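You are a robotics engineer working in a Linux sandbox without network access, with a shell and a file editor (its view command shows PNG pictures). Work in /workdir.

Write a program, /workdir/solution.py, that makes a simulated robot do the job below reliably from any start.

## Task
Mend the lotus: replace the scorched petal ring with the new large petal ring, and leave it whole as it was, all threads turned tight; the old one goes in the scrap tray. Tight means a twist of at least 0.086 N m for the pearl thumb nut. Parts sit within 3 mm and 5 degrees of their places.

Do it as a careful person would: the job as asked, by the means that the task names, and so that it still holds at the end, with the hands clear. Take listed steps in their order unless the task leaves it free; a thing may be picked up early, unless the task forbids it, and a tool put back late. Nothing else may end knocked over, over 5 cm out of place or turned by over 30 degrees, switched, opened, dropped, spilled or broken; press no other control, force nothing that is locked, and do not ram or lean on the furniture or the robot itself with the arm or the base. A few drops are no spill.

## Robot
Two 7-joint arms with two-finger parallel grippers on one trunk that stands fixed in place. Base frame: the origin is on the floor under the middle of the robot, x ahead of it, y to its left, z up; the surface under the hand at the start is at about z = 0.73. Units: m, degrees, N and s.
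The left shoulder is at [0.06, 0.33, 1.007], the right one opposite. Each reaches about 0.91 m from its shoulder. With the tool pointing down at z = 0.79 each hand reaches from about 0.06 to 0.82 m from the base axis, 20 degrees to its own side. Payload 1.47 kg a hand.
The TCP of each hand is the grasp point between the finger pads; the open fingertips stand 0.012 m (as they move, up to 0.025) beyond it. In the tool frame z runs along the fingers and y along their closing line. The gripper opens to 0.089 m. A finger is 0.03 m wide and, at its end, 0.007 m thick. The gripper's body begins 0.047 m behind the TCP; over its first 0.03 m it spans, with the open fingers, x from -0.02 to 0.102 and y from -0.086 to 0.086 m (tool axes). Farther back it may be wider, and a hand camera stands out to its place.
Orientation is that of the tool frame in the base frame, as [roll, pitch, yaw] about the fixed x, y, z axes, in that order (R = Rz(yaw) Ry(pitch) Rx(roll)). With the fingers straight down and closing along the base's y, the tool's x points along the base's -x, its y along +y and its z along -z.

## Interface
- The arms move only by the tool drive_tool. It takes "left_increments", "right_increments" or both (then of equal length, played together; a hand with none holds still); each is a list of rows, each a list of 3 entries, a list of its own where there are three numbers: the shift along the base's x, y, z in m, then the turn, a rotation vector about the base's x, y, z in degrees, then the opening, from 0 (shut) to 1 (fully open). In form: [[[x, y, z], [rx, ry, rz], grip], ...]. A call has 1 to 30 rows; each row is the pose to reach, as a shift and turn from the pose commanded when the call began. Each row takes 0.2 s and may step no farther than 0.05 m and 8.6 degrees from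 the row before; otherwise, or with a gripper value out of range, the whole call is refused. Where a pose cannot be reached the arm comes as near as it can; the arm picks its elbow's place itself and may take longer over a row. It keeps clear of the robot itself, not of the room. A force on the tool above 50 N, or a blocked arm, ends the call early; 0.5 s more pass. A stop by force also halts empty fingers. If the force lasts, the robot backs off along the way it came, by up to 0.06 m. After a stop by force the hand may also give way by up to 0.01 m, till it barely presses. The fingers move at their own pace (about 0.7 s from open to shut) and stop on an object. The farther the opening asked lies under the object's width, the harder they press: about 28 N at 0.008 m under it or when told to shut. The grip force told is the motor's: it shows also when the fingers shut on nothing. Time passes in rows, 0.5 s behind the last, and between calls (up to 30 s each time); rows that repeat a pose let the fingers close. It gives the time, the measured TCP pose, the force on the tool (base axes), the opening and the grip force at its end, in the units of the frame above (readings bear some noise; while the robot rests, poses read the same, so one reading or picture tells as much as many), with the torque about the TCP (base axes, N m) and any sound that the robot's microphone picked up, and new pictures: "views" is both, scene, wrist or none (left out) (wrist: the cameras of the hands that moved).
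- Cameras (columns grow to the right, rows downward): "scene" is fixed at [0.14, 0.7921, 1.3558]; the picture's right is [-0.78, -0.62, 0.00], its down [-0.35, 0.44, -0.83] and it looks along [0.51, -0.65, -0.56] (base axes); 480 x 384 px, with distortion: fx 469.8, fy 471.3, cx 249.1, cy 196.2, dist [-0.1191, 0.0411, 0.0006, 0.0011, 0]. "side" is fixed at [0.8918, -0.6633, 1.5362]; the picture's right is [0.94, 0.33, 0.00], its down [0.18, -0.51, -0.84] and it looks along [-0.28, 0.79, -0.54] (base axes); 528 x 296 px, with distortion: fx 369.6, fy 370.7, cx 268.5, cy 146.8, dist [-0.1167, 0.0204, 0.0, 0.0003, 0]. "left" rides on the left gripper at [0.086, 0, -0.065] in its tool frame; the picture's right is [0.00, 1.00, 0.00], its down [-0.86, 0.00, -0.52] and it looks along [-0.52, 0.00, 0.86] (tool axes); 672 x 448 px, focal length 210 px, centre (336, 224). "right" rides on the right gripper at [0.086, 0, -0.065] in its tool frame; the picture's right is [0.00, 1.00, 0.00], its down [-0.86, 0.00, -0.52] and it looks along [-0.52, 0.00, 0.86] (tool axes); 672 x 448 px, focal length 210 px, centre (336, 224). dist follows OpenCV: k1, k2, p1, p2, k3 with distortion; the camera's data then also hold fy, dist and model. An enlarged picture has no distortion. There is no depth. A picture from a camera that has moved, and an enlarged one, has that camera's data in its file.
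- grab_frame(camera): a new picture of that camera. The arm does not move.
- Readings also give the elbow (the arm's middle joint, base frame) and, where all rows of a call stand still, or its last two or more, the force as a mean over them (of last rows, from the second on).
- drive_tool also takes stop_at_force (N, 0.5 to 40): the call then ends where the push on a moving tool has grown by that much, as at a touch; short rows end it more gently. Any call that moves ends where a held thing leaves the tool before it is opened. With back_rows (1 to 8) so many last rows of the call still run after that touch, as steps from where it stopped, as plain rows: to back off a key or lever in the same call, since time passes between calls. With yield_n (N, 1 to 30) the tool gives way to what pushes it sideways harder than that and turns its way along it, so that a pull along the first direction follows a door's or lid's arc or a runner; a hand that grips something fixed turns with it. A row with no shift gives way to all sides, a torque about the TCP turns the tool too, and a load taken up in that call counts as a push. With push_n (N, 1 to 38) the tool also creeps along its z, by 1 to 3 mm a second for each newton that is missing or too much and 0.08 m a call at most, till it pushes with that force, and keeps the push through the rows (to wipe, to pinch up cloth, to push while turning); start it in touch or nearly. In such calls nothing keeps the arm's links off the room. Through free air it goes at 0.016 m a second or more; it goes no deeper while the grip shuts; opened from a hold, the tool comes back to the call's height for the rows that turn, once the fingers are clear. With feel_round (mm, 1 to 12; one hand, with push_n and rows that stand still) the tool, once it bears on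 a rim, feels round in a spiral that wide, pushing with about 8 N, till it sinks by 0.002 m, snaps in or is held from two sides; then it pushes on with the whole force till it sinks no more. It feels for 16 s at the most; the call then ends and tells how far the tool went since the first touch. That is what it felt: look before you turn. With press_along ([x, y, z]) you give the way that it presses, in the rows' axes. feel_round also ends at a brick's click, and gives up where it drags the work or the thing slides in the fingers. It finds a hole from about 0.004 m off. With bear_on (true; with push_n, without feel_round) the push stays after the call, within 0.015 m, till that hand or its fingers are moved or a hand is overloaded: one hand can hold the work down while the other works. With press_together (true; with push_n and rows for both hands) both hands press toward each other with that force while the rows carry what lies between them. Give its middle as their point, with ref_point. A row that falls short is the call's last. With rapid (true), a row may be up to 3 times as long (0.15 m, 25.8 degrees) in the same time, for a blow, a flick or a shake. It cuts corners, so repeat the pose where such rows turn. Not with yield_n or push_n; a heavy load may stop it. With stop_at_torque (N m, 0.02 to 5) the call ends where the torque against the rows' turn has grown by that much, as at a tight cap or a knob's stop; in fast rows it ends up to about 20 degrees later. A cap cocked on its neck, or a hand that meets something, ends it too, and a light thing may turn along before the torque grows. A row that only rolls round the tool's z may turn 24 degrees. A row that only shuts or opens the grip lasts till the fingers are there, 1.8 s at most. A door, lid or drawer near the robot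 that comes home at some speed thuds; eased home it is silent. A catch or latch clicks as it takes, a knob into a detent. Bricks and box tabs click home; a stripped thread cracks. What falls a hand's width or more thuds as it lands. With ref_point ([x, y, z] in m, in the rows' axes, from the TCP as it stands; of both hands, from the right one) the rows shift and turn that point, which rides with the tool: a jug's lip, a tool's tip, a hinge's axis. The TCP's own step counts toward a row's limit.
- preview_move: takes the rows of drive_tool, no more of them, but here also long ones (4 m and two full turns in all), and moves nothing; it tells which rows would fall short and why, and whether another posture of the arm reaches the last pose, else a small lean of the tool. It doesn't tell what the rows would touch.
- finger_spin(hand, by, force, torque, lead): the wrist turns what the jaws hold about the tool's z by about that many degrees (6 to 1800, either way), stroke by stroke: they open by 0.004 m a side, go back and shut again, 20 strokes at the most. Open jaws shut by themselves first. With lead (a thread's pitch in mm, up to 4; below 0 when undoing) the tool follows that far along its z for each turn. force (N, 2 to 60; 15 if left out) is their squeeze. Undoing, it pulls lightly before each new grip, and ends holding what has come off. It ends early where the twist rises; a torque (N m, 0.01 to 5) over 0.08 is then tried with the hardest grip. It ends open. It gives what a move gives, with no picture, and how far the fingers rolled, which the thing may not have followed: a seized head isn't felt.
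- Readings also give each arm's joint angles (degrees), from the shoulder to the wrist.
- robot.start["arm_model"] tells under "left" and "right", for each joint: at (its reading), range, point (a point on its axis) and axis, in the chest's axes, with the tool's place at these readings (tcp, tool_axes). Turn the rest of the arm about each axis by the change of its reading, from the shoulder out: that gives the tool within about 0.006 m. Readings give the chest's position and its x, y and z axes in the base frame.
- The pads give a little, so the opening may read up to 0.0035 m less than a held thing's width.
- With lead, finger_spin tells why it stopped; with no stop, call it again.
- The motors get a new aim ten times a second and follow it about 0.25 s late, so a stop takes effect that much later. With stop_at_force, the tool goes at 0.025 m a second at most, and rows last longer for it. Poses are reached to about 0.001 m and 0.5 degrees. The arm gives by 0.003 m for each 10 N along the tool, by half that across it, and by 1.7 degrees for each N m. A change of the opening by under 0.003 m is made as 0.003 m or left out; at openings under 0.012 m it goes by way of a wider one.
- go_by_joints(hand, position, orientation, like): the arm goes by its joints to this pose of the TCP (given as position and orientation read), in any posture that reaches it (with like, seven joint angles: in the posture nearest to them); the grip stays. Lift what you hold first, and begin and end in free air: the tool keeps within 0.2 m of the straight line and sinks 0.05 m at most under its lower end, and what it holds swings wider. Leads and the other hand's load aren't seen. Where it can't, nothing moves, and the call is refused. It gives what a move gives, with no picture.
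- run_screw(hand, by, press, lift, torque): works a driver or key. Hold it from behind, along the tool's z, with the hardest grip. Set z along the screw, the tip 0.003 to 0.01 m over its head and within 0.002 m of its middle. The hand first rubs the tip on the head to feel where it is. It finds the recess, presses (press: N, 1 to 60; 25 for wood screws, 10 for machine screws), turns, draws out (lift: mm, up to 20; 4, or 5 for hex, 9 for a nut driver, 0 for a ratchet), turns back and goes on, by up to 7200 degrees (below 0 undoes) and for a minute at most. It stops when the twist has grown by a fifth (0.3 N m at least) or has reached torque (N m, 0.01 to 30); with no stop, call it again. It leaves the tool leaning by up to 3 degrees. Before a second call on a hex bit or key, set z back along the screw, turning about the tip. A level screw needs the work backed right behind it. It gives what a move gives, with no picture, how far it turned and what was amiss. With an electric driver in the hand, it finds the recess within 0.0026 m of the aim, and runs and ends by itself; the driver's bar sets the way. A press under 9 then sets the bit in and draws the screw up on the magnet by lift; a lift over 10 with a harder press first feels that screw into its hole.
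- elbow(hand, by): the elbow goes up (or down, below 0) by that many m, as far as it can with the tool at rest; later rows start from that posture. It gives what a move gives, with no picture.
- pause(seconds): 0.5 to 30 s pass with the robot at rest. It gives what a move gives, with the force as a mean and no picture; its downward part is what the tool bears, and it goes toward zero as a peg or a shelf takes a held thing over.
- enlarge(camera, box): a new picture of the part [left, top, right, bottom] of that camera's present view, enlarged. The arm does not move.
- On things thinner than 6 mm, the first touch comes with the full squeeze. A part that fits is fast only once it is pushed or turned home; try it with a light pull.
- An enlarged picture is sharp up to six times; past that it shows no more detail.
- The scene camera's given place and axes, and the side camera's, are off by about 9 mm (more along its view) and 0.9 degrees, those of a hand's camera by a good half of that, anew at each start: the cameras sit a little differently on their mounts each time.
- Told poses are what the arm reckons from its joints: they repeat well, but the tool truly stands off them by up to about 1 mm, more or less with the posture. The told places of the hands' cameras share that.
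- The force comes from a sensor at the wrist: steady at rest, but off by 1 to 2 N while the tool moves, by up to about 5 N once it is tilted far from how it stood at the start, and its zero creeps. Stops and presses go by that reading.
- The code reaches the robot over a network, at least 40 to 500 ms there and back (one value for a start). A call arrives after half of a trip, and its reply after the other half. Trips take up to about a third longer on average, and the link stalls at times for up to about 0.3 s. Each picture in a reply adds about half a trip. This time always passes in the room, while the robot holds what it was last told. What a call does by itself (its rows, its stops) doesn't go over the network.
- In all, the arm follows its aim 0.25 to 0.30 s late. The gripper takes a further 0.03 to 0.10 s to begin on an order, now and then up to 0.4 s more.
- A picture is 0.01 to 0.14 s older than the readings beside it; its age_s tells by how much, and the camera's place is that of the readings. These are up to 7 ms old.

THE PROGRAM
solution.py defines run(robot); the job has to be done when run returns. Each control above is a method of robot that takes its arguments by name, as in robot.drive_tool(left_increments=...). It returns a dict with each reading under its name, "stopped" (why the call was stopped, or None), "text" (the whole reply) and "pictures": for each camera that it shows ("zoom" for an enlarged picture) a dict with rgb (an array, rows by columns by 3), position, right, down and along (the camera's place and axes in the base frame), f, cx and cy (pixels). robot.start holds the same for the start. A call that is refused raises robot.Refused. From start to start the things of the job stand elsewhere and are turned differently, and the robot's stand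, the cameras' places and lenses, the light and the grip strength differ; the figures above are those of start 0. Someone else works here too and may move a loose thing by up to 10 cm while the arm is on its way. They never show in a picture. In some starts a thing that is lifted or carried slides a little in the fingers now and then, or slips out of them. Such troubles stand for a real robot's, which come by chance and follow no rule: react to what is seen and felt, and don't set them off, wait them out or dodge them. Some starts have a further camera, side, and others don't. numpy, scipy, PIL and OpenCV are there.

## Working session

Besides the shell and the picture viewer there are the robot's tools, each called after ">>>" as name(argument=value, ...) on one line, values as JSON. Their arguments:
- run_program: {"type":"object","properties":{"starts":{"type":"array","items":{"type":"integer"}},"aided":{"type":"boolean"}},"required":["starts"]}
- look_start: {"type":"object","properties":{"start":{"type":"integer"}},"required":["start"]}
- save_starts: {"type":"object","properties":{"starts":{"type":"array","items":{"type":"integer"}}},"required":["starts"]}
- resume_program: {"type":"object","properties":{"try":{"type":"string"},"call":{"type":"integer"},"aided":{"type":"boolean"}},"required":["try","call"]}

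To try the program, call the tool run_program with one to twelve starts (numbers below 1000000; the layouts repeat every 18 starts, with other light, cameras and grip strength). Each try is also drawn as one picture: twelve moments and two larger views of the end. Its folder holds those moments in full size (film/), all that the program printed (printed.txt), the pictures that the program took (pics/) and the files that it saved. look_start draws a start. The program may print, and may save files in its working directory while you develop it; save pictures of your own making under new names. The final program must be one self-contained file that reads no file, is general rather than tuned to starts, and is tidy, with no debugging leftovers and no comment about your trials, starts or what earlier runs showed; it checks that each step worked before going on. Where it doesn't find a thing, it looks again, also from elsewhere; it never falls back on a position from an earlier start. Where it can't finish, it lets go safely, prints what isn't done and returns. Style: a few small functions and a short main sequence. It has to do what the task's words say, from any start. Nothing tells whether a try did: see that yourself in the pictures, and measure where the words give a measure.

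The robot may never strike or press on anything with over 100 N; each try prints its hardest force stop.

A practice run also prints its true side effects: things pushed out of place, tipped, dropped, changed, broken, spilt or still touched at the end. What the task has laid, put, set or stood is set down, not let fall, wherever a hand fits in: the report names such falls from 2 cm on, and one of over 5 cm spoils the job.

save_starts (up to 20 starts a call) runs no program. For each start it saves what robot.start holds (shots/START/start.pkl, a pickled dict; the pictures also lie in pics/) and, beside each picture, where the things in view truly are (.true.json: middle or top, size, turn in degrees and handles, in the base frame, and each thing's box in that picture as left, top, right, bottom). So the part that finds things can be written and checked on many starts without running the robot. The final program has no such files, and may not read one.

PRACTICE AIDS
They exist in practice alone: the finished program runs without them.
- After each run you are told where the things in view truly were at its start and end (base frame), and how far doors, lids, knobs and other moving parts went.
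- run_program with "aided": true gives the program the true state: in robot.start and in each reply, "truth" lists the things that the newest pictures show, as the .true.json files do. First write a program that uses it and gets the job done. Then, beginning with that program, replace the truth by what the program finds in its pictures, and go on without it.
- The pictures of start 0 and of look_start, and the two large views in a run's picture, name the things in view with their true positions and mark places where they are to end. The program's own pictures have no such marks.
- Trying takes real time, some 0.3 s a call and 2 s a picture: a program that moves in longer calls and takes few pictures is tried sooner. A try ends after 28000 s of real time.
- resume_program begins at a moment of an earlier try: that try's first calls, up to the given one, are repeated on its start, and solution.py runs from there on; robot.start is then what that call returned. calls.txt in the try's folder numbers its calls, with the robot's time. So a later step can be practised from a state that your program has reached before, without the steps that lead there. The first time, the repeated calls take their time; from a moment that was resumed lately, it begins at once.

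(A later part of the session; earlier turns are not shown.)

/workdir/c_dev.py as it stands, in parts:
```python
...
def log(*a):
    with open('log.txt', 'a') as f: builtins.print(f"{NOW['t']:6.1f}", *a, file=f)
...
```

```bash
cd /workdir; for s in 1 2 4 5; do echo == $s; grep -v '    \. ' runs/015_start$s/log.txt | grep -E 'DROP|MISHAP|RESULT|best|see.*OK' | grep -v 'tray' | awk '!/best/ || !/t180.0/' | sed -E 's/petal ring|pearl thumb|stamen|seed//g; s/n=[0-9]+ [0-9.]+s//; s/\{.*//; s/ z \[.*\]//' | cut -c1-130; done
```

```text
== 1
  12.0   see 004  nut OK 0.55 (695.4 79.6 839.8 y0.1 t0.5) ERR -2.5 -0.5 -0.2 yaw 90.1 truetilt 0 
  27.7   see 006  nut OK 0.72 (697.1 79.2 839.1 y0.1 t0.5) ERR -0.8 -0.7 -0.9 yaw 90.1 truetilt 0 
 167.0 DROP  nut lean
 225.7   see 024  nut OK 0.48 (530.0 -2.6 739.5 y56.7 t90.8) ERR -2.8 -1.2 11.5 yaw 89.7 truetilt 90 
 233.4   best (537.5 8.9 760.0 y-123.3 t170.0) twist 271 awk 24
 243.9   see 026  nut OK 0.73 (533.0 -1.0 739.1 y57.7 t89.9) ERR 0.0 0.5 11.1 yaw 90.7 truetilt 90 
 260.1   best (502.0 95.9 756.4 y90.0 t120.0) twist 118 awk 27
 266.2 MISHAP the  nut slipped out of the fingers
 300.1   see 038  nut OK 0.54 (513.0 170.9 739.5 y101.8 t93.4) ERR -2.3 -1.2 12.5 yaw 89.8 truetilt 90 
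 310.2   best (509.5 187.6 758.4 y-78.2 t160.0) twist 299 awk 26
 321.9   see 040  nut OK 0.66 (514.8 172.3 739.4 y103.2 t91.6) ERR -0.7 0.2 12.4 yaw 91.2 truetilt 90 
 330.2 MISHAP the  nut slipped out of the fingers
 341.5   see 042  nut OK 0.52 (524.9 172.9 738.7 y126.1 t93.0) ERR -0.7 -1.0 12.7 yaw -89.9 truetilt 90 
 347.3   best (516.8 183.9 758.9 y-53.9 t170.0) twist 324 awk 29
 359.8   see 044  nut OK 0.74 (525.5 173.5 739.2 y126.1 t90.4) ERR -0.1 -0.4 13.2 yaw -89.9 truetilt 90 
 378.3   best (553.9 27.7 758.2 y60.0 t130.0) twist 91 awk 14
 393.6   see 047  nut OK 0.76 (545.9 24.5 728.5 y0.0 t0.6) ERR -1.0 -0.4 -1.5 yaw 67.0 truetilt 0 
 393.6 RESULT  nut ok 
 401.5   see 048  pod OK 0.81 (697.3 79.2 821.5 y18.0 t0.5) ERR -0.6 -0.8 -0.5 yaw 0.0 truetilt 0 
 421.1 DROP  pod lean
 425.9   see 051  pod OK 0.76 (557.2 -25.2 728.0 y21.5 t0.3) ERR -0.7 -0.2 -2.0 yaw -0.5 truetilt 0 
 425.9 RESULT  pod ok 
 437.9   see 052  crown OK 0.62 (697.5 79.1 812.3 y7.5 t0.3) ERR -0.5 -0.8 -0.7 yaw -0.5 truetilt 0 
 457.5 DROP  crown lean
 462.1   see 055  crown OK 0.62 (421.8 -25.9 747.1 y8.7 t179.0) ERR -41.3 -55.7 -74.9 yaw 4.7 truetilt 56 
 493.0   best (427.3 -32.8 757.7 y128.7 t160.0) twist 173 awk 14
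 501.5   see 057  crown OK 0.63 (424.0 -25.6 748.2 y8.4 t179.8) ERR -39.0 -55.6 -73.8 yaw 4.4 truetilt 56 
 516.1   best (478.7 67.7 758.4 y75.0 t120.0) twist 107 awk 16
 533.8   see 060  crown OK 0.65 (480.9 74.1 728.3 y9.9 t0.4) ERR -1.0 0.1 -1.7 yaw -0.1 truetilt 0 
 533.8 RESULT  crown ok 
 549.9   see 061 small  OK 0.64 (697.4 78.9 803.2 y45.0 t0.5) ERR -0.5 -1.0 -0.8 yaw -0.0 truetilt 0 
 569.5 DROP small  lean
 655.2 MISHAP the small  is not to be seen
 655.2 PRINT RESULT small  FAILED the small  is not to be seen
 666.8   see 107 silver  OK 0.68 (697.5 79.2 794.2 y22.5 t0.2) ERR -0.5 -0.8 -0.8 yaw -0.5 truetilt 0 
 684.3 DROP silver  flat
 685.5   see 110 silver  OK 0.71 (502.0 -135.6 746.7 y31.0 t179.6) ERR -2.0 -2.5 16.7 yaw 0.0 truetilt 180 
 692.6   best (493.5 -136.8 755.8 y8.5 t160.0) twist 56 awk 2
 697.4   see 112 silver  OK 0.64 (503.2 -133.5 748.5 y31.0 t179.9) ERR -0.8 -0.5 18.5 yaw -0.0 truetilt 180 
 708.3   best (492.8 -6.6 768.8 y30.0 t130.0) twist 68 awk 9
 721.4   see 115 silver  OK 0.72 (513.7 5.8 727.5 y10.2 t0.3) ERR -0.2 -0.2 -2.5 yaw 0.2 truetilt 0 
 721.4 RESULT silver  ok 
 727.7   see 117 new  OK 0.62 (591.2 101.6 725.9 y36.2 t0.4) ERR -0.7 -1.4 -4.1 yaw 0.2 truetilt 0 
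 737.7 PRINT RESULT new  FAILED the new  is no longer where it was
 743.6   see 120 scorched  OK 0.45 (697.6 79.0 785.1 y-0.0 t0.3) ERR -0.4 -1.0 -0.9 yaw -0.0 truetilt 0 
 763.0 DROP scorched  flat
 772.1   see 125 scorched  OK 0.55 (478.2 -78.6 728.0 y20.6 t0.3) ERR -1.7 -0.6 -2.0 yaw -0.4 truetilt 0 
 783.5   see 127 scorched  OK 0.44 (479.5 -78.4 729.5 y20.6 t0.2) ERR -0.5 -0.4 -0.5 yaw -0.4 truetilt 0 
 790.5   best (628.8 -43.1 920.0 y-0.0 t170.0) twist 33 awk 0
 807.2   best (628.8 -42.1 920.0 y-0.0 t170.0) twist 33 awk 0
 811.8   best (629.0 -42.1 920.0 y-0.0 t170.0) twist 33 awk 0
 814.7   see 133 scorched  OK 0.46 (663.5 -42.4 730.3 y22.3 t0.2) ERR 0.5 -0.3 -3.7 yaw 0.3 truetilt 0 
 814.7 RESULT scorched  ok 
== 2
  12.1   see 002  nut OK 0.63 (649.1 79.2 839.8 y0.0 t0.3) ERR 1.1 -0.9 -0.2 yaw 90.0 truetilt 0 
  26.3   see 004  nut OK 0.74 (648.1 79.8 840.1 y0.0 t0.2) ERR 0.2 -0.2 0.1 yaw 90.0 truetilt 0 
 145.3 DROP  nut flat
 319.7 MISHAP the  nut is not to be seen
 319.7 PRINT RESULT  nut FAILED the  nut is not to be seen
 348.2   see 064  pod OK 0.77 (648.8 79.9 822.3 y18.0 t0.2) ERR 0.8 -0.1 0.3 yaw 0.0 truetilt 0 
 365.4 DROP  pod lean
 369.5   see 067  pod OK 0.60 (511.7 46.0 746.2 y9.0 t179.7) ERR 4.6 -44.9 -91.8 yaw 13.0 truetilt 41 
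 378.0   best (502.6 44.6 758.3 y9.0 t160.0) twist 42 awk 1
 381.7   see 069  pod OK 0.56 (510.8 46.6 748.1 y9.1 t179.8) ERR 3.8 -44.4 -89.9 yaw 13.1 truetilt 41 
 391.5   best (521.1 125.0 756.4 y75.0 t120.0) twist 99 awk 8
 406.3   see 072  pod OK 0.51 (516.1 117.9 740.7 y-106.0 t90.6) ERR 0.6 -0.7 14.7 yaw -17.0 truetilt 90 
 412.1   best (509.9 96.6 759.9 y74.0 t160.0) twist 101 awk 7
 417.5   see 074  pod OK 0.78 (517.1 117.3 740.3 y-106.9 t90.3) ERR 1.5 -1.3 14.3 yaw -17.9 truetilt 90 
 428.8   best (484.4 56.6 756.4 y60.0 t120.0) twist 93 awk 2
 444.6   see 077  pod OK 0.81 (477.7 44.2 728.8 y26.9 t0.3) ERR 0.7 0.2 -1.2 yaw -0.1 truetilt 0 
 444.6 RESULT  pod ok 
 452.8   see 078  crown OK 0.60 (648.9 79.9 813.1 y7.6 t0.1) ERR 0.9 -0.1 0.1 yaw -0.4 truetilt 0 
 471.1 DROP  crown lean
 476.0   see 081  crown OK 0.46 (496.4 73.6 743.7 y-114.0 t89.7) ERR 0.6 0.1 16.7 yaw 0.0 truetilt 90 
 501.8   best (487.5 53.4 762.8 y66.0 t160.0) twist 99 awk 6
 508.2   see 083  crown OK 0.53 (497.1 72.9 744.6 y-114.3 t90.0) ERR 1.2 -0.6 17.6 yaw -0.3 truetilt 90 
 521.0   best (520.3 122.1 756.0 y75.0 t120.0) twist 99 awk 8
 538.0   see 086  crown OK 0.64 (516.8 107.4 729.4 y-0.3 t0.2) ERR 0.7 -0.6 -0.6 yaw -0.3 truetilt 0 
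 538.0 RESULT  crown ok 
 556.0   see 087 small  OK 0.62 (648.7 80.1 804.0 y45.1 t0.1) ERR 0.7 0.1 -0.0 yaw 0.1 truetilt 0 
 571.2 DROP small  flat
 572.3   see 090 small  OK 0.65 (581.8 39.7 729.9 y3.5 t0.3) ERR 0.7 -0.3 -0.1 yaw -0.5 truetilt 0 
 581.5   see 092 small  OK 0.68 (580.9 39.8 730.6 y3.6 t0.2) ERR -0.1 -0.2 0.6 yaw -0.4 truetilt 0 
 605.9   see 095 small  OK 0.70 (405.3 60.8 728.4 y22.3 t0.2) ERR 0.3 -0.2 -1.6 yaw 0.3 truetilt 0 
 608.8   best (409.8 65.3 763.3 y44.8 t160.0) twist 82 awk 5
 613.5   see 097 small  OK 0.73 (405.6 61.4 730.0 y22.3 t0.3) ERR 0.6 0.3 -0.0 yaw 0.3 truetilt 0 
 617.3 MISHAP the fingers met something on the way to the small 
 621.8   see 099 small  OK 0.72 (405.4 60.9 728.4 y22.3 t0.2) ERR 0.4 -1.1 -1.6 yaw 0.3 truetilt 0 
 625.0   best (405.4 67.2 763.3 y89.8 t160.0) twist 127 awk 9
 629.8   see 101 small  OK 0.71 (406.4 61.4 730.3 y22.3 t0.1) ERR 1.4 -0.6 0.3 yaw 0.3 truetilt 0 
 643.0   best (524.0 -18.4 765.1 y15.0 t160.0) twist 52 awk 2
 655.6   see 104 small  OK 0.69 (518.5 -20.8 728.6 y37.7 t0.3) ERR 0.5 -0.8 -1.4 yaw -0.3 truetilt 0 
 655.6 RESULT small  ok 
 661.3   see 105 silver  OK 0.68 (648.8 80.0 795.3 y22.5 t0.2) ERR 0.8 0.1 0.3 yaw -0.5 truetilt 0 
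 677.7 DROP silver  flat
 678.8   see 108 silver  OK 0.70 (559.5 -84.7 728.3 y36.5 t0.1) ERR 1.5 -1.6 -1.7 yaw -0.5 truetilt 0 
 678.8 RESULT silver  ok 
 702.2   see 117 new  OK 0.59 (768.5 169.3 730.0 y15.6 t0.2) ERR 2.5 0.3 -2.0 yaw -0.4 truetilt 0 
 702.2   best (736.2 160.6 920.0 y15.0 t170.0) twist 29 awk 1
 707.6   best (767.6 170.4 760.2 y128.1 t175.0) twist 141 awk 14
 714.9   see 119 new  OK 0.72 (767.7 169.5 732.8 y15.6 t0.1) ERR 1.7 0.5 0.8 yaw -0.4 truetilt 0 
 733.2 DROP new  lean
 829.7 MISHAP the new  is not to be seen
 829.7 PRINT RESULT new  FAILED the new  is not to be seen
 836.2   see 157 scorched  OK 0.44 (649.2 79.9 785.7 y0.0 t0.5) ERR 1.1 -0.2 -0.3 yaw 0.0 truetilt 0 
 854.8 DROP scorched  flat
 877.5   see 176 scorched  OK 0.44 (585.7 128.2 728.7 y1.9 t0.4) ERR 1.7 -0.8 -1.3 yaw -0.1 truetilt 0 
 884.8   best (585.1 129.5 759.0 y-65.6 t175.0) twist 315 awk 28
 895.7   see 178 scorched  OK 0.48 (584.5 129.8 730.1 y1.7 t0.2) ERR 0.5 0.7 0.1 yaw -0.3 truetilt 0 
 914.8   best (368.0 -8.7 764.2 y-15.0 t175.0) twist 33 awk 0
 927.4   see 184 scorched  OK 0.51 (370.4 -9.4 731.5 y7.3 t0.3) ERR 1.4 -0.5 -2.5 yaw 0.3 truetilt 0 
 927.4 RESULT scorched  ok 
== 4
  11.2   see 003  nut OK 0.55 (598.0 79.9 840.1 y0.1 t0.2) ERR 0.0 -0.1 0.1 yaw 90.1 truetilt 0 
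  25.9   see 005  nut OK 0.68 (598.3 79.9 840.1 y0.0 t0.3) ERR 0.3 -0.1 0.1 yaw 90.0 truetilt 0 
 149.8 PRINT RESULT  nut FAILED the  nut slipped out of the fingers
 157.4   see 006  pod OK 0.77 (598.2 80.5 822.0 y18.2 t0.2) ERR 0.2 0.5 0.0 yaw 0.2 truetilt 0 
 174.9 DROP  pod lean
 179.5   see 009  pod OK 0.61 (505.2 25.9 746.4 y26.0 t179.6) ERR 41.1 25.9 -107.6 yaw 1.0 truetilt 55 
 188.7   best (500.8 17.8 758.3 y62.0 t160.0) twist 97 awk 6
 194.9   see 011  pod OK 0.65 (504.1 24.0 748.2 y22.5 t179.5) ERR 40.2 24.0 -105.8 yaw -2.5 truetilt 55 
 199.0 MISHAP the fingers met something on the way to the  pod
 203.9   see 013  pod OK 0.61 (504.2 25.5 746.0 y34.5 t179.8) ERR 40.2 25.5 -108.0 yaw 9.5 truetilt 55 
 209.6   best (501.2 16.9 758.3 y70.5 t160.0) twist 106 awk 7
 214.3   see 015  pod OK 0.64 (504.2 24.0 748.1 y34.5 t179.6) ERR 40.2 24.0 -105.9 yaw 9.5 truetilt 55 
 226.4   best (512.5 -15.5 756.4 y120.0 t120.0) twist 157 awk 66
 246.8   see 018  pod OK 0.56 (517.8 -20.2 739.8 y-59.2 t90.6) ERR 0.4 0.1 13.8 yaw -17.2 truetilt 90 
 252.0   best (527.4 -36.2 760.2 y120.8 t170.0) twist 159 awk 12
 258.0 MISHAP the hand was held up on its way
 263.5   see 021  pod OK 0.55 (517.9 -20.2 739.7 y-59.2 t90.7) ERR 0.5 0.1 13.7 yaw -17.2 truetilt 90 
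 268.8   best (527.4 -36.2 760.1 y120.8 t170.0) twist 159 awk 12
 273.8 MISHAP the hand was held up on its way
 279.2   see 024  pod OK 0.56 (517.8 -20.2 739.9 y-59.0 t90.7) ERR 0.5 0.1 13.9 yaw -17.0 truetilt 90 
 284.5   best (527.4 -36.2 760.3 y121.0 t170.0) twist 159 awk 12
 289.5 MISHAP the hand was held up on its way
 294.9   see 027  pod OK 0.56 (517.8 -20.2 739.7 y-59.2 t90.8) ERR 0.4 0.1 13.7 yaw -17.2 truetilt 90 
 299.5   best (527.3 -36.2 760.1 y120.8 t170.0) twist 159 awk 12
 304.5 MISHAP the hand was held up on its way
 305.3 PRINT RESULT  pod FAILED too many tries
 312.7   see 029  crown OK 0.57 (598.1 80.5 812.6 y7.8 t0.2) ERR 0.1 0.5 -0.4 yaw -0.2 truetilt 0 
 324.6 PRINT RESULT  crown FAILED the hand was held up on its way
 330.6   see 030 small  OK 0.58 (598.4 80.4 803.6 y0.2 t0.3) ERR 0.4 0.3 -0.4 yaw 0.2 truetilt 0 
 345.6 DROP small  flat
 346.7   see 032 small  OK 0.62 (516.7 108.7 728.6 y31.6 t0.2) ERR -0.3 -0.2 -1.4 yaw -0.4 truetilt 0 
 353.2 MISHAP the hand was held up on its way
 356.1   see 035 small  OK 0.62 (516.5 108.8 728.8 y31.6 t0.1) ERR -0.6 -0.2 -1.2 yaw -0.4 truetilt 0 
 362.4 MISHAP the hand was held up on its way
 365.2   see 038 small  OK 0.62 (516.7 108.7 728.9 y31.6 t0.2) ERR -0.3 -0.3 -1.1 yaw -0.4 truetilt 0 
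 370.8   see 040 small  OK 0.62 (516.5 109.0 730.4 y31.5 t0.1) ERR -0.5 -0.0 0.4 yaw -0.5 truetilt 0 
 375.7 MISHAP the fingers met something on the way to the small 
 378.7   see 042 small  OK 0.62 (516.7 108.7 728.7 y31.5 t0.2) ERR -0.3 -0.2 -1.3 yaw -0.5 truetilt 0 
 384.5   see 044 small  OK 0.62 (516.5 108.9 730.3 y31.6 t0.1) ERR -0.6 -0.1 0.3 yaw -0.4 truetilt 0 
 403.2   see 047 small  OK 0.61 (434.6 94.3 728.8 y22.5 t0.1) ERR 0.6 0.3 -1.2 yaw 0.5 truetilt 0 
 403.2 RESULT small  ok 
 409.1   see 048 silver  OK 0.66 (598.1 80.4 794.7 y22.7 t0.2) ERR 0.1 0.4 -0.3 yaw -0.3 truetilt 0 
 426.0 PRINT RESULT silver  FAILED the hand was held up on its way
 434.6   see 050 new  OK 0.56 (589.2 265.7 729.6 y21.7 t0.1) ERR 1.2 0.7 -2.4 yaw -0.3 truetilt 0 
 444.1   see 052 new  OK 0.64 (588.4 264.5 732.1 y21.7 t0.1) ERR 0.4 -0.5 0.1 yaw -0.3 truetilt 0 
 448.6 PRINT RESULT new  FAILED the fingers met something on the way to the new 
 453.8   see 053 scorched  OK 0.35 (598.5 80.5 784.9 y-0.1 t0.6) ERR 0.4 0.6 -1.1 yaw -0.1 truetilt 0 
 473.9 DROP scorched  lean
 485.7   see 058 scorched  OK 0.41 (343.9 -125.5 728.0 y28.3 t0.3) ERR -254.1 -205.6 -58.0 yaw -16.7 truetilt 0 
 496.6   see 060 scorched  OK 0.36 (345.2 -123.4 729.9 y28.3 t0.4) ERR -252.8 -203.5 -56.1 yaw -16.7 truetilt 0 
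 503.2   best (669.0 27.4 920.0 y15.0 t170.0) twist 41 awk 1
 513.1 MISHAP the hand was held up on its way
 523.1   best (667.7 28.1 920.0 y15.0 t170.0) twist 41 awk 1
 531.8   see 067 scorched  OK 0.37 (451.8 -5.6 728.2 y22.8 t0.5) ERR -146.1 -85.6 -57.8 yaw -22.2 truetilt 0 
 539.3   see 069 scorched  OK 0.38 (451.7 -5.6 729.9 y22.8 t0.2) ERR -146.3 -85.6 -56.1 yaw -22.2 truetilt 0 
 546.0   best (667.7 28.1 920.0 y15.0 t170.0) twist 41 awk 1
 553.2 MISHAP the hand was held up on its way
 565.4   best (667.7 28.1 920.0 y15.0 t170.0) twist 41 awk 1
 574.1   see 076 scorched  OK 0.37 (450.7 -11.5 728.2 y22.5 t0.4) ERR -147.3 -91.5 -57.8 yaw -22.5 truetilt 0 
 581.4 MISHAP the scorched  is no longer where it was
 584.6   best (667.7 28.1 920.0 y15.0 t170.0) twist 41 awk 1
 592.3   see 083 scorched  OK 0.44 (367.5 -47.7 728.0 y21.8 t0.1) ERR -230.5 -127.7 -58.0 yaw 21.8 truetilt 0 
 603.3   see 085 scorched  OK 0.41 (368.5 -48.1 729.7 y21.6 t0.5) ERR -229.6 -128.1 -56.3 yaw 21.6 truetilt 0 
 610.2   best (667.7 28.1 920.0 y15.0 t170.0) twist 41 awk 1
 620.0 MISHAP the hand was held up on its way
 631.9   best (667.7 28.1 920.0 y15.0 t170.0) twist 41 awk 1
 640.7   see 092 scorched  OK 0.36 (450.4 -11.4 729.0 y22.6 t0.6) ERR -147.5 -91.5 -57.0 yaw -22.4 truetilt 0 
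 648.5   see 094 scorched  OK 0.36 (450.3 -11.6 730.0 y22.5 t0.2) ERR -147.7 -91.6 -56.0 yaw -22.5 truetilt 0 
 655.2   best (667.7 28.1 920.0 y15.0 t170.0) twist 41 awk 1
 662.5 MISHAP the hand was held up on its way
 674.7   best (667.7 28.1 920.0 y15.0 t170.0) twist 41 awk 1
 683.1   see 101 scorched  OK 0.38 (450.1 -13.3 728.6 y22.6 t0.6) ERR -147.9 -93.4 -57.4 yaw -22.4 truetilt 0 
 690.6   see 103 scorched  OK 0.36 (450.0 -13.1 729.9 y22.5 t0.3) ERR -148.0 -93.1 -56.1 yaw -22.5 truetilt 0 
 697.3   best (667.7 28.1 920.0 y15.0 t170.0) twist 41 awk 1
 704.6 MISHAP the hand was held up on its way
 704.6 PRINT RESULT scorched  FAILED too many tries
== 5
  11.1   see 002  nut OK 0.62 (647.0 80.0 839.5 y0.0 t0.5) ERR -0.9 -0.0 -0.5 yaw 90.0 truetilt 0 
  24.7   see 004  nut OK 0.76 (647.4 79.8 839.5 y-0.1 t0.5) ERR -0.5 -0.1 -0.5 yaw 89.9 truetilt 0 
 145.6 DROP  nut flat
 146.7   see 006  nut OK 0.78 (597.1 43.3 729.4 y-0.1 t0.4) ERR -0.9 0.3 -0.6 yaw 175.9 truetilt 0 
 151.8   best (592.4 38.6 758.4 y44.9 t160.0) twist 74 awk 4
 156.7   see 008  nut OK 0.72 (597.2 43.3 729.1 y-0.0 t0.2) ERR -0.8 0.3 -0.9 yaw 176.0 truetilt 0 
 167.2   best (506.6 58.0 759.9 y-0.0 t160.0) twist 31 awk 0
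 177.3   see 011  nut OK 0.78 (514.2 58.3 728.8 y-0.0 t0.5) ERR -0.7 0.3 -1.2 yaw -139.0 truetilt 0 
 177.3 RESULT  nut ok 
 184.2   see 012  pod OK 0.78 (646.2 80.4 820.4 y18.1 t0.5) ERR -1.7 0.4 -1.6 yaw 0.1 truetilt 0 
 200.7 DROP  pod flat
 201.8   see 014  pod OK 0.76 (560.9 3.9 728.3 y20.8 t0.2) ERR -0.1 -0.1 -1.7 yaw -0.2 truetilt 0 
 201.8 RESULT  pod ok 
 209.6   see 015  crown OK 0.59 (647.5 79.7 812.4 y7.9 t0.2) ERR -0.4 -0.3 -0.6 yaw -0.1 truetilt 0 
 224.1 DROP  crown flat
 225.2   see 017  crown OK 0.62 (516.2 134.3 728.6 y-1.9 t0.1) ERR -0.8 0.3 -1.4 yaw 0.1 truetilt 0 
 225.2 RESULT  crown ok 
 242.0   see 018 small  OK 0.61 (647.5 79.9 803.1 y45.0 t0.1) ERR -0.4 -0.1 -0.9 yaw 0.0 truetilt 0 
 260.9 DROP small  lean
 265.2   see 021 small  OK 0.73 (436.8 -57.7 727.9 y22.3 t0.1) ERR -1.2 0.3 -2.1 yaw 0.3 truetilt 0 
 265.2 RESULT small  ok 
 272.7   see 022 silver  OK 0.70 (647.6 79.6 794.2 y22.5 t0.1) ERR -0.4 -0.4 -0.8 yaw -0.5 truetilt 0 
 289.5 DROP silver  flat
 290.6   see 025 silver  OK 0.70 (452.9 107.5 727.6 y20.5 t0.1) ERR -0.0 1.5 -2.4 yaw 0.5 truetilt 0 
 290.6 RESULT silver  ok 
 297.7   see 027 new  OK 0.60 (623.0 212.8 728.8 y22.8 t0.1) ERR 1.0 -0.2 -3.2 yaw -0.2 truetilt 0 
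 309.2   see 029 new  OK 0.68 (620.9 212.0 731.8 y22.8 t0.0) ERR -1.1 -1.0 -0.2 yaw -0.2 truetilt 0 
 326.7 DROP new  flat
 342.6   see 038 new  OK 0.66 (464.3 76.1 749.6 y23.8 t166.8) ERR -1.7 -1.7 22.6 yaw 0.8 truetilt 167 
 350.8   best (464.1 87.9 754.5 y-88.7 t160.0) twist 302 awk 27
 362.2   see 040 new  OK 0.60 (465.3 76.4 754.3 y23.9 t167.7) ERR -0.7 -1.5 27.3 yaw 0.9 truetilt 167 
 380.2   best (398.8 22.8 769.1 y45.0 t120.0) twist 87 awk 4
 394.9   see 044 new  OK 0.64 (437.9 56.1 728.0 y22.8 t0.1) ERR -0.1 0.2 -2.0 yaw -0.2 truetilt 0 
 394.9 RESULT new  ok 
 403.4   see 045 scorched  OK 0.42 (647.6 80.0 784.6 y0.0 t0.3) ERR -0.4 -0.1 -1.4 yaw 0.0 truetilt 0 
 422.7 DROP scorched  flat
 431.6   see 049 scorched  OK 0.47 (393.0 -2.6 727.9 y12.5 t0.2) ERR 0.0 0.4 -2.1 yaw -0.5 truetilt 0 
 435.6   best (391.6 -2.4 758.2 y-10.0 t175.0) twist 35 awk 0
 439.0   see 051 scorched  OK 0.36 (392.7 -2.3 729.3 y12.5 t0.3) ERR -0.2 0.7 -0.7 yaw -0.5 truetilt 0 
 445.5   best (658.9 -72.1 920.0 y-0.0 t170.0) twist 34 awk 0
 449.6   best (689.5 -71.3 765.3 y-15.0 t170.0) twist 18 awk 2
 458.7   best (658.9 -72.1 920.0 y-0.0 t170.0) twist 34 awk 0
 461.2   best (659.3 -72.6 920.0 y-0.0 t170.0) twist 34 awk 0
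 463.6   see 057 scorched  OK 0.40 (693.9 -72.0 731.0 y8.1 t0.1) ERR 0.9 -0.0 -3.0 yaw 0.1 truetilt 0 
 463.6 RESULT scorched  ok 
```

```bash
cd /workdir && cat > brief.sh <<'E'
#!/bin/sh
grep -v '    \. ' $1/log.txt | grep -E 'DROP|MISHAP|RESULT|best|see.*OK|PRINT' | grep -v 'tray' | awk '(!/best/ || (!/t180.0/ && !/ 920.0 /)) && !/see.*t0\.[0-9]\)/' | sed -E 's/ petal ring|pearl thumb |stamen |seed //g; s/n=[0-9]+ [0-9.]+s//; s/\{.*//; s/ z \[.*\]//; s/ERR.*truetilt/tt/' | cut -c1-110
E
chmod +x brief.sh; for s in 7 8 9 10; do echo == $s; ./brief.sh runs/015_start$s | head -52; done
```

```text
== 7
 161.6 DROP nut flat
 244.0   see 033 nut OK 0.55 (310.6 166.6 739.0 y-170.0 t92.6) tt 90 
 252.8   best (297.1 164.2 759.3 y10.0 t170.0) twist 45 awk 1
 257.1   see 035 nut OK 0.70 (311.1 166.1 740.3 y-169.8 t90.9) tt 90 
 267.2   best (422.4 166.5 757.4 y60.0 t125.0) twist 84 awk 0
 282.2 RESULT nut ok 
 308.9 DROP pod lean
 313.3   see 042 pod OK 0.53 (431.8 99.8 746.4 y0.0 t179.4) tt 180 
 324.1   best (422.5 99.9 758.3 y0.0 t160.0) twist 32 awk 0
 328.1   see 044 pod OK 0.52 (430.9 99.3 748.0 y5.2 t179.6) tt 180 
 339.0   best (415.0 96.4 756.4 y75.0 t120.0) twist 108 awk 17
 357.9   see 047 pod OK 0.48 (415.2 92.1 738.6 y-99.1 t75.2) tt 73 
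 364.3   best (412.0 72.4 761.9 y81.0 t165.0) twist 117 awk 8
 370.5   see 049 pod OK 0.61 (416.9 91.3 737.3 y-99.8 t73.4) tt 73 
 383.9   best (414.5 94.8 756.4 y75.0 t120.0) twist 109 awk 18
 403.0 RESULT pod ok 
 429.9 DROP crown lean
 434.3   see 056 crown OK 0.58 (368.9 149.9 746.7 y-2.2 t179.3) tt 45 
 461.1   best (360.0 150.2 757.7 y-2.2 t160.0) twist 29 awk 1
 465.6   see 058 crown OK 0.55 (369.2 150.9 748.4 y-2.2 t180.0) tt 45 
 476.0   best (402.7 249.6 758.6 y75.0 t120.0) twist 88 awk 3
 491.6 RESULT crown ok 
 530.1 DROP small lean
 616.4 MISHAP the small is not to be seen
 616.4 PRINT RESULT small FAILED the small is not to be seen
 645.9 DROP silver flat
 650.9   best (451.6 121.2 763.1 y141.2 t175.0) twist 169 awk 13
 672.6   best (349.6 124.0 765.4 y0.0 t175.0) twist 35 awk 0
 682.1 RESULT silver ok 
 718.2 DROP new lean
 723.0 RESULT new ok 
 750.3 DROP scorched flat
 797.5 RESULT scorched ok 
== 8
 157.2 DROP nut flat
 169.2   see 011 nut OK 0.57 (515.6 206.2 742.9 y-129.2 t121.3) tt 122 
 178.5   best (506.6 195.1 758.7 y50.7 t165.0) twist 68 awk 3
 183.5   see 013 nut OK 0.67 (514.2 203.4 745.8 y-129.8 t121.6) tt 122 
 194.0   best (421.0 132.5 756.4 y75.0 t120.0) twist 104 awk 13
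 211.7   see 017 nut OK 0.46 (414.4 109.4 743.4 y-104.3 t123.9) tt 122 
 220.5   best (410.5 94.1 758.4 y75.7 t160.0) twist 110 awk 7
 226.6   see 019 nut OK 0.62 (414.1 109.0 744.2 y-104.0 t122.1) tt 122 
 238.8   best (420.8 131.9 756.4 y75.0 t120.0) twist 104 awk 13
 256.5   see 023 nut OK 0.48 (414.9 107.7 743.6 y-104.0 t124.2) tt 122 
 264.9   best (411.1 92.4 758.4 y76.0 t160.0) twist 110 awk 8
 270.9   see 025 nut OK 0.62 (414.5 107.4 744.3 y-103.6 t122.1) tt 122 
 282.8   best (420.9 132.4 756.4 y75.0 t120.0) twist 104 awk 13
 300.9   see 029 nut OK 0.50 (409.5 109.5 743.5 y-101.9 t124.2) tt 122 
 309.1   best (406.3 94.0 758.4 y78.2 t160.0) twist 112 awk 8
 315.2   see 031 nut OK 0.64 (409.1 108.8 744.5 y-102.3 t122.3) tt 122 
 326.9   best (421.0 132.7 756.4 y75.0 t120.0) twist 104 awk 13
 344.8   see 035 nut OK 0.47 (419.4 106.9 743.9 y-97.8 t124.3) tt 122 
 353.7   best (415.1 91.9 758.7 y67.6 t160.0) twist 101 awk 7
 359.8   see 037 nut OK 0.66 (419.7 106.4 743.8 y-99.0 t122.0) tt 122 
 370.8   best (420.5 132.3 756.4 y75.0 t120.0) twist 104 awk 13
 416.2   see 049 nut OK 0.48 (419.8 110.1 744.8 y-81.7 t122.6) tt 120 
 427.0   best (422.1 94.3 759.8 y98.2 t160.0) twist 131 awk 10
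 433.4   see 051 nut OK 0.63 (420.7 108.6 744.1 y-81.3 t120.8) tt 120 
 446.3   best (425.1 129.8 756.4 y60.0 t120.0) twist 89 awk 2
 457.4 PRINT RESULT nut FAILED too many tries
 481.9 DROP pod flat
 483.1   see 056 pod OK 0.59 (487.3 28.0 746.6 y0.8 t179.5) tt 0 
 493.5   best (479.9 22.6 758.3 y36.8 t160.0) twist 73 awk 4
 498.3 MISHAP the pod is no longer where it was
 503.7   see 060 pod OK 0.59 (486.7 28.9 746.0 y-0.1 t179.6) tt 0 
 509.5   best (479.3 23.6 758.3 y35.9 t160.0) twist 72 awk 4
 513.2 MISHAP the pod is no longer where it was
 518.6   see 064 pod OK 0.60 (487.0 28.9 746.0 y8.8 t179.8) tt 0 
 524.3   best (480.5 22.5 758.3 y44.8 t160.0) twist 81 awk 5
 528.3 MISHAP the pod is no longer where it was
 534.1   see 068 pod OK 0.60 (486.6 28.8 746.3 y0.0 t179.5) tt 0 
 539.9   best (479.3 23.4 758.3 y36.0 t160.0) twist 72 awk 4
 543.7 MISHAP the pod is no longer where it was
 549.1   see 072 pod OK 0.58 (486.7 28.6 746.5 y0.0 t179.6) tt 0 
 554.4   best (479.4 23.3 758.3 y36.0 t160.0) twist 72 awk 4
 558.2 MISHAP the pod is no longer where it was
 563.6   see 076 pod OK 0.60 (486.8 29.0 746.3 y34.9 t179.6) tt 0 
 569.2   best (479.3 23.8 758.3 y34.9 t160.0) twist 71 awk 4
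 572.8 MISHAP the pod is no longer where it was
 575.6 PRINT RESULT pod FAILED too many tries
 598.1 DROP crown lean
 602.8   see 082 crown OK 0.56 (375.2 47.6 746.9 y5.9 t179.1) tt 0 
 631.2   best (366.1 49.2 757.7 y-9.1 t160.0) twist 33 awk 0
 635.6   see 084 crown OK 0.58 (375.2 47.8 748.0 y6.0 t179.9) tt 0 
 646.6   best (425.1 129.8 758.8 y60.0 t120.0) twist 89 awk 2
 662.0 RESULT crown ok 
== 9
 180.0 DROP nut lean
 184.5   see 009 nut OK 0.45 (465.9 -18.1 743.1 y-150.9 t122.5) tt 122 
 194.8   best (452.0 -25.8 758.4 y29.2 t160.0) twist 71 awk 4
 200.8   see 011 nut OK 0.75 (466.4 -17.2 744.7 y-151.6 t121.3) tt 122 
 214.8   best (415.0 60.8 756.4 y75.0 t120.0) twist 112 awk 21
 325.1   see 039 nut OK 0.45 (404.2 33.4 744.5 y-68.7 t123.8) tt 122 
 336.4   best (409.9 18.6 759.4 y110.9 t160.0) twist 153 awk 12
 345.5   see 041 nut OK 0.63 (403.9 35.5 745.0 y-70.3 t121.5) tt 122 
 360.3   best (470.0 42.0 758.2 y45.0 t130.0) twist 80 awk 3
 366.2 MISHAP the hand was held up on its way
 371.1 MISHAP the nut slipped out of the fingers
 375.6   see 044 nut OK 0.62 (465.7 29.7 738.1 y177.8 t91.5) tt 90 
 382.3   best (448.6 30.4 758.4 y-2.2 t160.0) twist 35 awk 0
 387.5   see 046 nut OK 0.69 (465.2 29.3 740.8 y178.2 t90.7) tt 90 
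 398.8   best (468.8 40.8 758.2 y45.0 t130.0) twist 80 awk 3
 405.1 MISHAP the hand was held up on its way
 409.8   best (468.0 40.0 758.7 y45.0 t135.0) twist 80 awk 10
 415.6 MISHAP the hand was held up on its way
 420.2 MISHAP the hand was held up on its way
 420.2 PRINT RESULT nut FAILED too many tries
 444.4 DROP pod flat
 523.1 MISHAP the pod is not to be seen
 523.1 PRINT RESULT pod FAILED the pod is not to be seen
 549.7 DROP crown flat
 925.7 MISHAP the crown is not to be seen
 925.7 PRINT RESULT crown FAILED the crown is not to be seen
 965.0 DROP small lean
 969.5 RESULT small ok 
1004.7 DROP silver lean
1009.3 RESULT silver ok 
1049.3 DROP new lean
1053.6   see 119 new OK 0.73 (461.9 -57.6 747.2 y25.7 t179.4) tt 37 
1062.0   best (453.6 -57.9 754.5 y3.2 t160.0) twist 48 awk 1
1067.5   see 121 new OK 0.58 (463.5 -57.0 749.1 y25.7 t179.7) tt 37 
1075.5 MISHAP the new slipped out of the fingers
1081.5   see 123 new OK 0.70 (465.6 -57.0 747.2 y24.9 t179.3) tt 180 
1087.0   best (457.3 -57.3 754.5 y2.4 t160.0) twist 47 awk 1
1092.3   see 125 new OK 0.58 (466.5 -56.9 749.4 y24.9 t179.7) tt 180 
1100.9 MISHAP the new slipped out of the fingers
1106.9   see 127 new OK 0.70 (466.9 -54.5 747.4 y24.1 t179.4) tt 180 
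1112.5   best (458.6 -54.7 754.5 y1.6 t160.0) twist 46 awk 1
1117.9   see 129 new OK 0.59 (466.7 -54.1 750.0 y24.2 t179.6) tt 180 
1125.9 MISHAP the new slipped out of the fingers
1131.9   see 131 new OK 0.69 (467.9 -54.5 747.2 y23.1 t179.3) tt 180 
1137.2   best (459.5 -54.6 754.5 y0.6 t160.0) twist 45 awk 1
1142.6   see 133 new OK 0.60 (467.6 -54.2 750.0 y23.3 t179.6) tt 180 
1150.4 MISHAP the fingers missed the new
1156.3   see 135 new OK 0.70 (473.1 -54.9 747.1 y21.4 t179.4) tt 180 
1161.1   best (464.8 -54.7 754.5 y-1.1 t160.0) twist 42 awk 1
1166.5   see 137 new OK 0.59 (473.0 -55.0 749.9 y21.4 t179.7) tt 180 
1174.8 MISHAP the fingers missed the new
1180.8   see 139 new OK 0.70 (475.3 -55.8 747.2 y20.6 t179.4) tt 180 
== 10
 164.5 DROP nut flat
 331.1 MISHAP the nut is not to be seen
 331.1 PRINT RESULT nut FAILED the nut is not to be seen
 380.3 DROP pod lean
 385.1   see 065 pod OK 0.59 (457.7 71.0 746.2 y17.1 t179.3) tt 180 
 393.5   best (452.3 78.5 758.3 y-54.9 t160.0) twist 338 awk 30
 406.5   see 067 pod OK 0.62 (458.6 71.8 747.6 y17.1 t179.8) tt 180 
 410.1 MISHAP the fingers met something on the way to the pod
 422.5   see 069 pod OK 0.60 (457.5 71.4 746.2 y35.5 t179.7) tt 180 
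 428.2   best (454.7 80.1 758.3 y-72.5 t160.0) twist 320 awk 28
 439.4   see 071 pod OK 0.62 (458.9 72.0 747.5 y35.2 t179.0) tt 180 
 443.3 MISHAP the fingers met something on the way to the pod
 454.6   see 073 pod OK 0.60 (457.8 71.6 746.1 y26.4 t179.5) tt 180 
 460.4   best (456.4 80.7 758.3 y-81.6 t160.0) twist 311 awk 28
 470.9   see 075 pod OK 0.62 (459.5 72.1 747.9 y25.6 t178.9) tt 180 
 474.8 MISHAP the fingers met something on the way to the pod
 485.9   see 077 pod OK 0.60 (457.7 71.5 746.2 y9.4 t179.5) tt 180 
 491.6   best (453.4 79.7 758.3 y-62.6 t160.0) twist 330 awk 29
 503.2   see 079 pod OK 0.61 (458.7 72.4 746.7 y9.5 t179.7) tt 180 
 506.9 MISHAP the fingers met something on the way to the pod
 518.5   see 081 pod OK 0.58 (457.6 71.5 746.5 y34.8 t179.6) tt 180 
 524.1   best (454.9 80.2 758.3 y-73.2 t160.0) twist 319 awk 28
 535.4   see 083 pod OK 0.62 (459.2 71.9 747.8 y34.4 t179.4) tt 180 
 539.0 MISHAP the fingers met something on the way to the pod
 550.5   see 085 pod OK 0.61 (457.6 71.4 746.0 y-0.3 t179.8) tt 180 
 555.7   best (454.8 80.1 758.3 y-72.3 t160.0) twist 320 awk 28
 567.1   see 087 pod OK 0.62 (459.2 72.0 747.5 y-0.7 t179.0) tt 180 
 570.9 MISHAP the fingers met something on the way to the pod
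 572.6 PRINT RESULT pod FAILED too many tries
 595.6 PRINT RESULT crown FAILED the crown slipped out of the fingers
 614.4 DROP small flat
 615.5 RESULT small ok 
 643.0 DROP silver lean
 647.2 RESULT silver ok 
 661.5   best (705.2 129.7 756.2 y67.9 t160.0) twist 85 awk 5
 684.8 DROP new lean
 689.2 RESULT new ok 
 719.3 DROP scorched lean
 730.5   see 109 scorched OK 0.53 (347.8 71.3 747.9 y5.2 t175.6) tt 176 
 737.3   best (345.2 63.8 755.2 y72.7 t165.0) twist 116 awk 8
 743.1   see 111 scorched OK 0.40 (348.8 71.4 749.6 y5.5 t175.4) tt 176 
 756.5   best (395.5 127.5 769.8 y45.0 t120.0) twist 76 awk 15
 812.5 RESULT scorched ok 
```

```bash
cd /workdir && t(){ awk -v a=$2 -v b=$3 '$1>=a && $1<=b' runs/015_start$1/log.txt | grep '    \. ' | cut -c1-170; echo; }; t 1 244 267; t 1 322 331; t 4 195 199; t 4 226 258; t 2 613 618; t 4 444 449; grep -h 'STOP' runs/015_start9/log.txt | cut -c1-220
```

```text
 245.6     . d 1 [0.5403 0.0112 0.7903] [180.0 10.1 57.6] [-0.9 -0.7 0.1] 0.0336 0.1 
 247.7     . d 7 [0.5403 0.0106 0.7597] [180.0 10.0 57.6] [-0.8 -0.6 -0.2] 0.0336 0.0 
 249.5     . d 2 [0.5403 0.0106 0.7595] [179.9 10.0 57.6] [-0.8 -0.5 0.0] 0.0182 16.6 
 250.4     . d 1 [0.5394 0.0104 0.7714] [180.0 10.0 57.6] [-0.4 0.0 -0.5] 0.0182 16.4 
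 255.4     . d 21 [0.5402 0.0106 0.9203] [179.9 5.0 -63.2] [-0.5 -0.1 -0.4] 0.0182 16.4 
 260.1     . d 20 [0.5016 0.0804 0.9203] [179.9 0.1 180.0] [-0.5 -0.3 0.0] 0.0182 16.3 
 266.2     . d 21 [0.5022 0.0956 0.8895] [-179.9 -60.1 -90.1] [-1.2 -0.8 0.3] 0.0154 0.0 STOP stopped in row 21 (left hand): the held thing left the tool; the commanded p

 323.8     . d 1 [0.5109 0.1885 0.7886] [180.0 20.0 103.1] [-0.7 -0.3 -0.2] 0.0333 0.1 
 325.7     . d 6 [0.5111 0.1889 0.7586] [180.0 20.0 103.1] [-0.6 -0.3 -0.2] 0.0333 0.2 
 327.5     . d 2 [0.5111 0.1889 0.7587] [180.0 20.0 103.1] [-0.5 -0.6 -0.2] 0.0189 16.4 
 328.4     . d 1 [0.5109 0.1893 0.7707] [-180.0 19.9 103.1] [-0.8 -0.3 -0.3] 0.0189 16.7 
 330.2     . d 21 [0.5107 0.1884 0.913] [179.9 19.9 103.1] [-0.4 -0.9 -0.4] 0.016 0.1 STOP stopped in row 5 (left hand): the held thing left the tool; the commanded pose 

 196.8     . d 1 [0.5 0.0169 0.7885] [180.0 19.9 -121.2] [-0.1 0.3 -0.1] 0.0352 0.2 
 199.0     . d 6 [0.4993 0.0158 0.7603] [179.8 20.0 -121.7] [-0.4 0.3 1.0] 0.0352 0.6 TOUCH

 226.4     . d 1 [0.4663 0.124 0.9197] [179.8 -0.2 -165.0] [-0.3 0.5 -0.1] 0.02 18.6 
 232.0     . d 21 [0.466 0.1251 0.9205] [179.7 -57.1 -54.5] [0.4 -0.3 -0.8] 0.02 18.9 
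 235.0     . d 12 [0.5132 -0.015 0.7683] [179.8 -60.0 -59.7] [0.6 -0.2 -0.3] 0.02 18.6 
 237.5     . d 13 [0.5123 -0.0159 0.7557] [179.8 -60.0 -59.7] [0.1 -0.6 0.2] 0.02 18.5 TOUCH
 238.7     . d 2 [0.5123 -0.0158 0.7557] [179.7 -60.0 -59.7] [0.3 -0.4 -0.7] 0.032 0.0 
 239.6     . d 1 [0.5126 -0.0155 0.7751] [179.6 -59.9 -59.6] [0.2 -0.3 -0.6] 0.032 0.1 
 244.5     . d 21 [0.5133 -0.0152 0.8926] [179.8 -15.7 -148.3] [0.0 0.2 -0.3] 0.032 0.0 
 246.8     . d 8 [0.5168 -0.0239 0.9202] [-179.9 0.1 179.7] [-0.1 0.5 0.0] 0.032 0.0 
 252.0     . d 3 [0.5175 -0.0206 0.9203] [-179.9 0.1 179.8] [-0.1 0.3 -0.1] 0.032 0.1 
 253.6     . d 2 [0.5176 -0.0205 0.9202] [-179.9 0.1 179.8] [-0.1 0.4 -0.1] 0.0352 0.2 
 258.0     . d 21 [0.5235 -0.027 0.9203] [179.8 9.8 -58.5] [0.0 0.5 0.1] 0.0352 0.0 

 613.5     . d 12 [0.4101 0.0653 0.7931] [-179.7 -20.3 -135.5] [0.2 -0.1 -0.2] 0.0477 0.0 
 615.5     . d 1 [0.4097 0.0654 0.7932] [-179.6 -20.2 -135.4] [0.3 -0.1 0.1] 0.0477 0.0 
 617.3     . d 6 [0.4103 0.0662 0.7764] [-180.0 -20.2 -135.0] [0.1 0.6 0.7] 0.0477 0.2 TOUCH

 444.1     . d 6 [0.5892 0.2649 0.79] [179.9 -0.1 -136.0] [0.1 0.0 0.1] 0.0688 0.0  hardest press of base, trunk or arm so far: 56 N
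 446.6     . d 1 [0.5881 0.2648 0.7902] [-180.0 -0.1 -136.0] [0.3 0.6 -0.1] 0.0688 0.0  hardest press of base, trunk or arm so far: 56 N
 448.6     . d 6 [0.5925 0.2637 0.7735] [-179.8 1.1 -135.8] [0.2 0.3 0.5] 0.0688 0.0 STOP stopped in row 6 (left hand): the arm was blocked (forearm on something outside)

 366.2     . d 19 [0.4697 0.0356 0.814] [-179.2 -48.0 -135.6] [-2.7 -2.6 1.2] 0.0192 18.5 STOP stopped in row 19 (left hand): the force on the tool passed its limit at 50 N (the readings are from after the stop); th
 371.1     . d 18 [0.4591 0.0311 0.9215] [180.0 -0.7 179.9] [0.2 -0.2 0.1] 0.0148 0.0 STOP stopped in row 18 (left hand): the held thing left the tool; the commanded pose is now the measured one heard: thud
 405.1     . d 20 [0.4698 0.0339 0.8108] [-179.3 -47.7 -135.6] [-1.1 -2.5 0.8] 0.0184 17.9 STOP stopped in row 20 (left hand): the force on the tool passed its limit at 50 N (the readings are from after the stop); th
1075.5     . d 1 [0.4553 -0.0572 0.7662] [179.9 20.0 -176.6] [-0.2 -0.3 -0.7] 0.048 0.2 STOP stopped in row 1 (left hand): the held thing left the tool; the commanded pose is now the measured one
1100.9     . d 1 [0.4581 -0.0573 0.7673] [-180.0 19.9 -177.6] [-0.1 -0.1 -0.2] 0.0516 0.0 STOP stopped in row 1 (left hand): the held thing left the tool; the commanded pose is now the measured one
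1125.9     . d 1 [0.4578 -0.0551 0.7667] [-179.9 20.1 -178.3] [-0.6 -0.4 -0.1] 0.0516 0.0 STOP stopped in row 1 (left hand): the held thing left the tool; the commanded pose is now the measured one
1150.4     . d 2 [0.4589 -0.0548 0.7573] [-180.0 19.9 -179.1] [-0.3 0.2 0.9] 0.0512 0.0 STOP stopped in row 2 (left hand): the held thing left the tool; the commanded pose is now the measured one
1174.8     . d 2 [0.4648 -0.0555 0.7584] [179.8 20.2 179.0] [0.2 -0.4 0.8] 0.0512 0.1 STOP stopped in row 2 (left hand): the held thing left the tool; the commanded pose is now the measured one
1260.5     . d 2 [0.3464 0.0175 0.7581] [-179.8 20.0 173.4] [-0.9 1.0 3.1] 0.052 25.2 STOP stopped in row 2 (left hand): the held thing left the tool; the commanded pose is now the measured one
1296.1     . d 1 [0.3472 0.0183 0.7656] [179.8 19.9 174.0] [-0.3 0.1 -0.7] 0.0516 0.2 STOP stopped in row 1 (left hand): the held thing left the tool; the commanded pose is now the measured one
1368.4     . d 2 [0.3546 0.0149 0.7569] [180.0 19.7 174.1] [-0.4 -0.4 1.5] 0.0524 2.0 STOP stopped in row 2 (left hand): the held thing left the tool; the commanded pose is now the measured one
1403.2     . d 2 [0.3555 0.0131 0.7569] [180.0 20.2 174.6] [-0.7 0.5 3.3] 0.0528 2.5 STOP stopped in row 2 (left hand): the held thing left the tool; the commanded pose is now the measured one
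```

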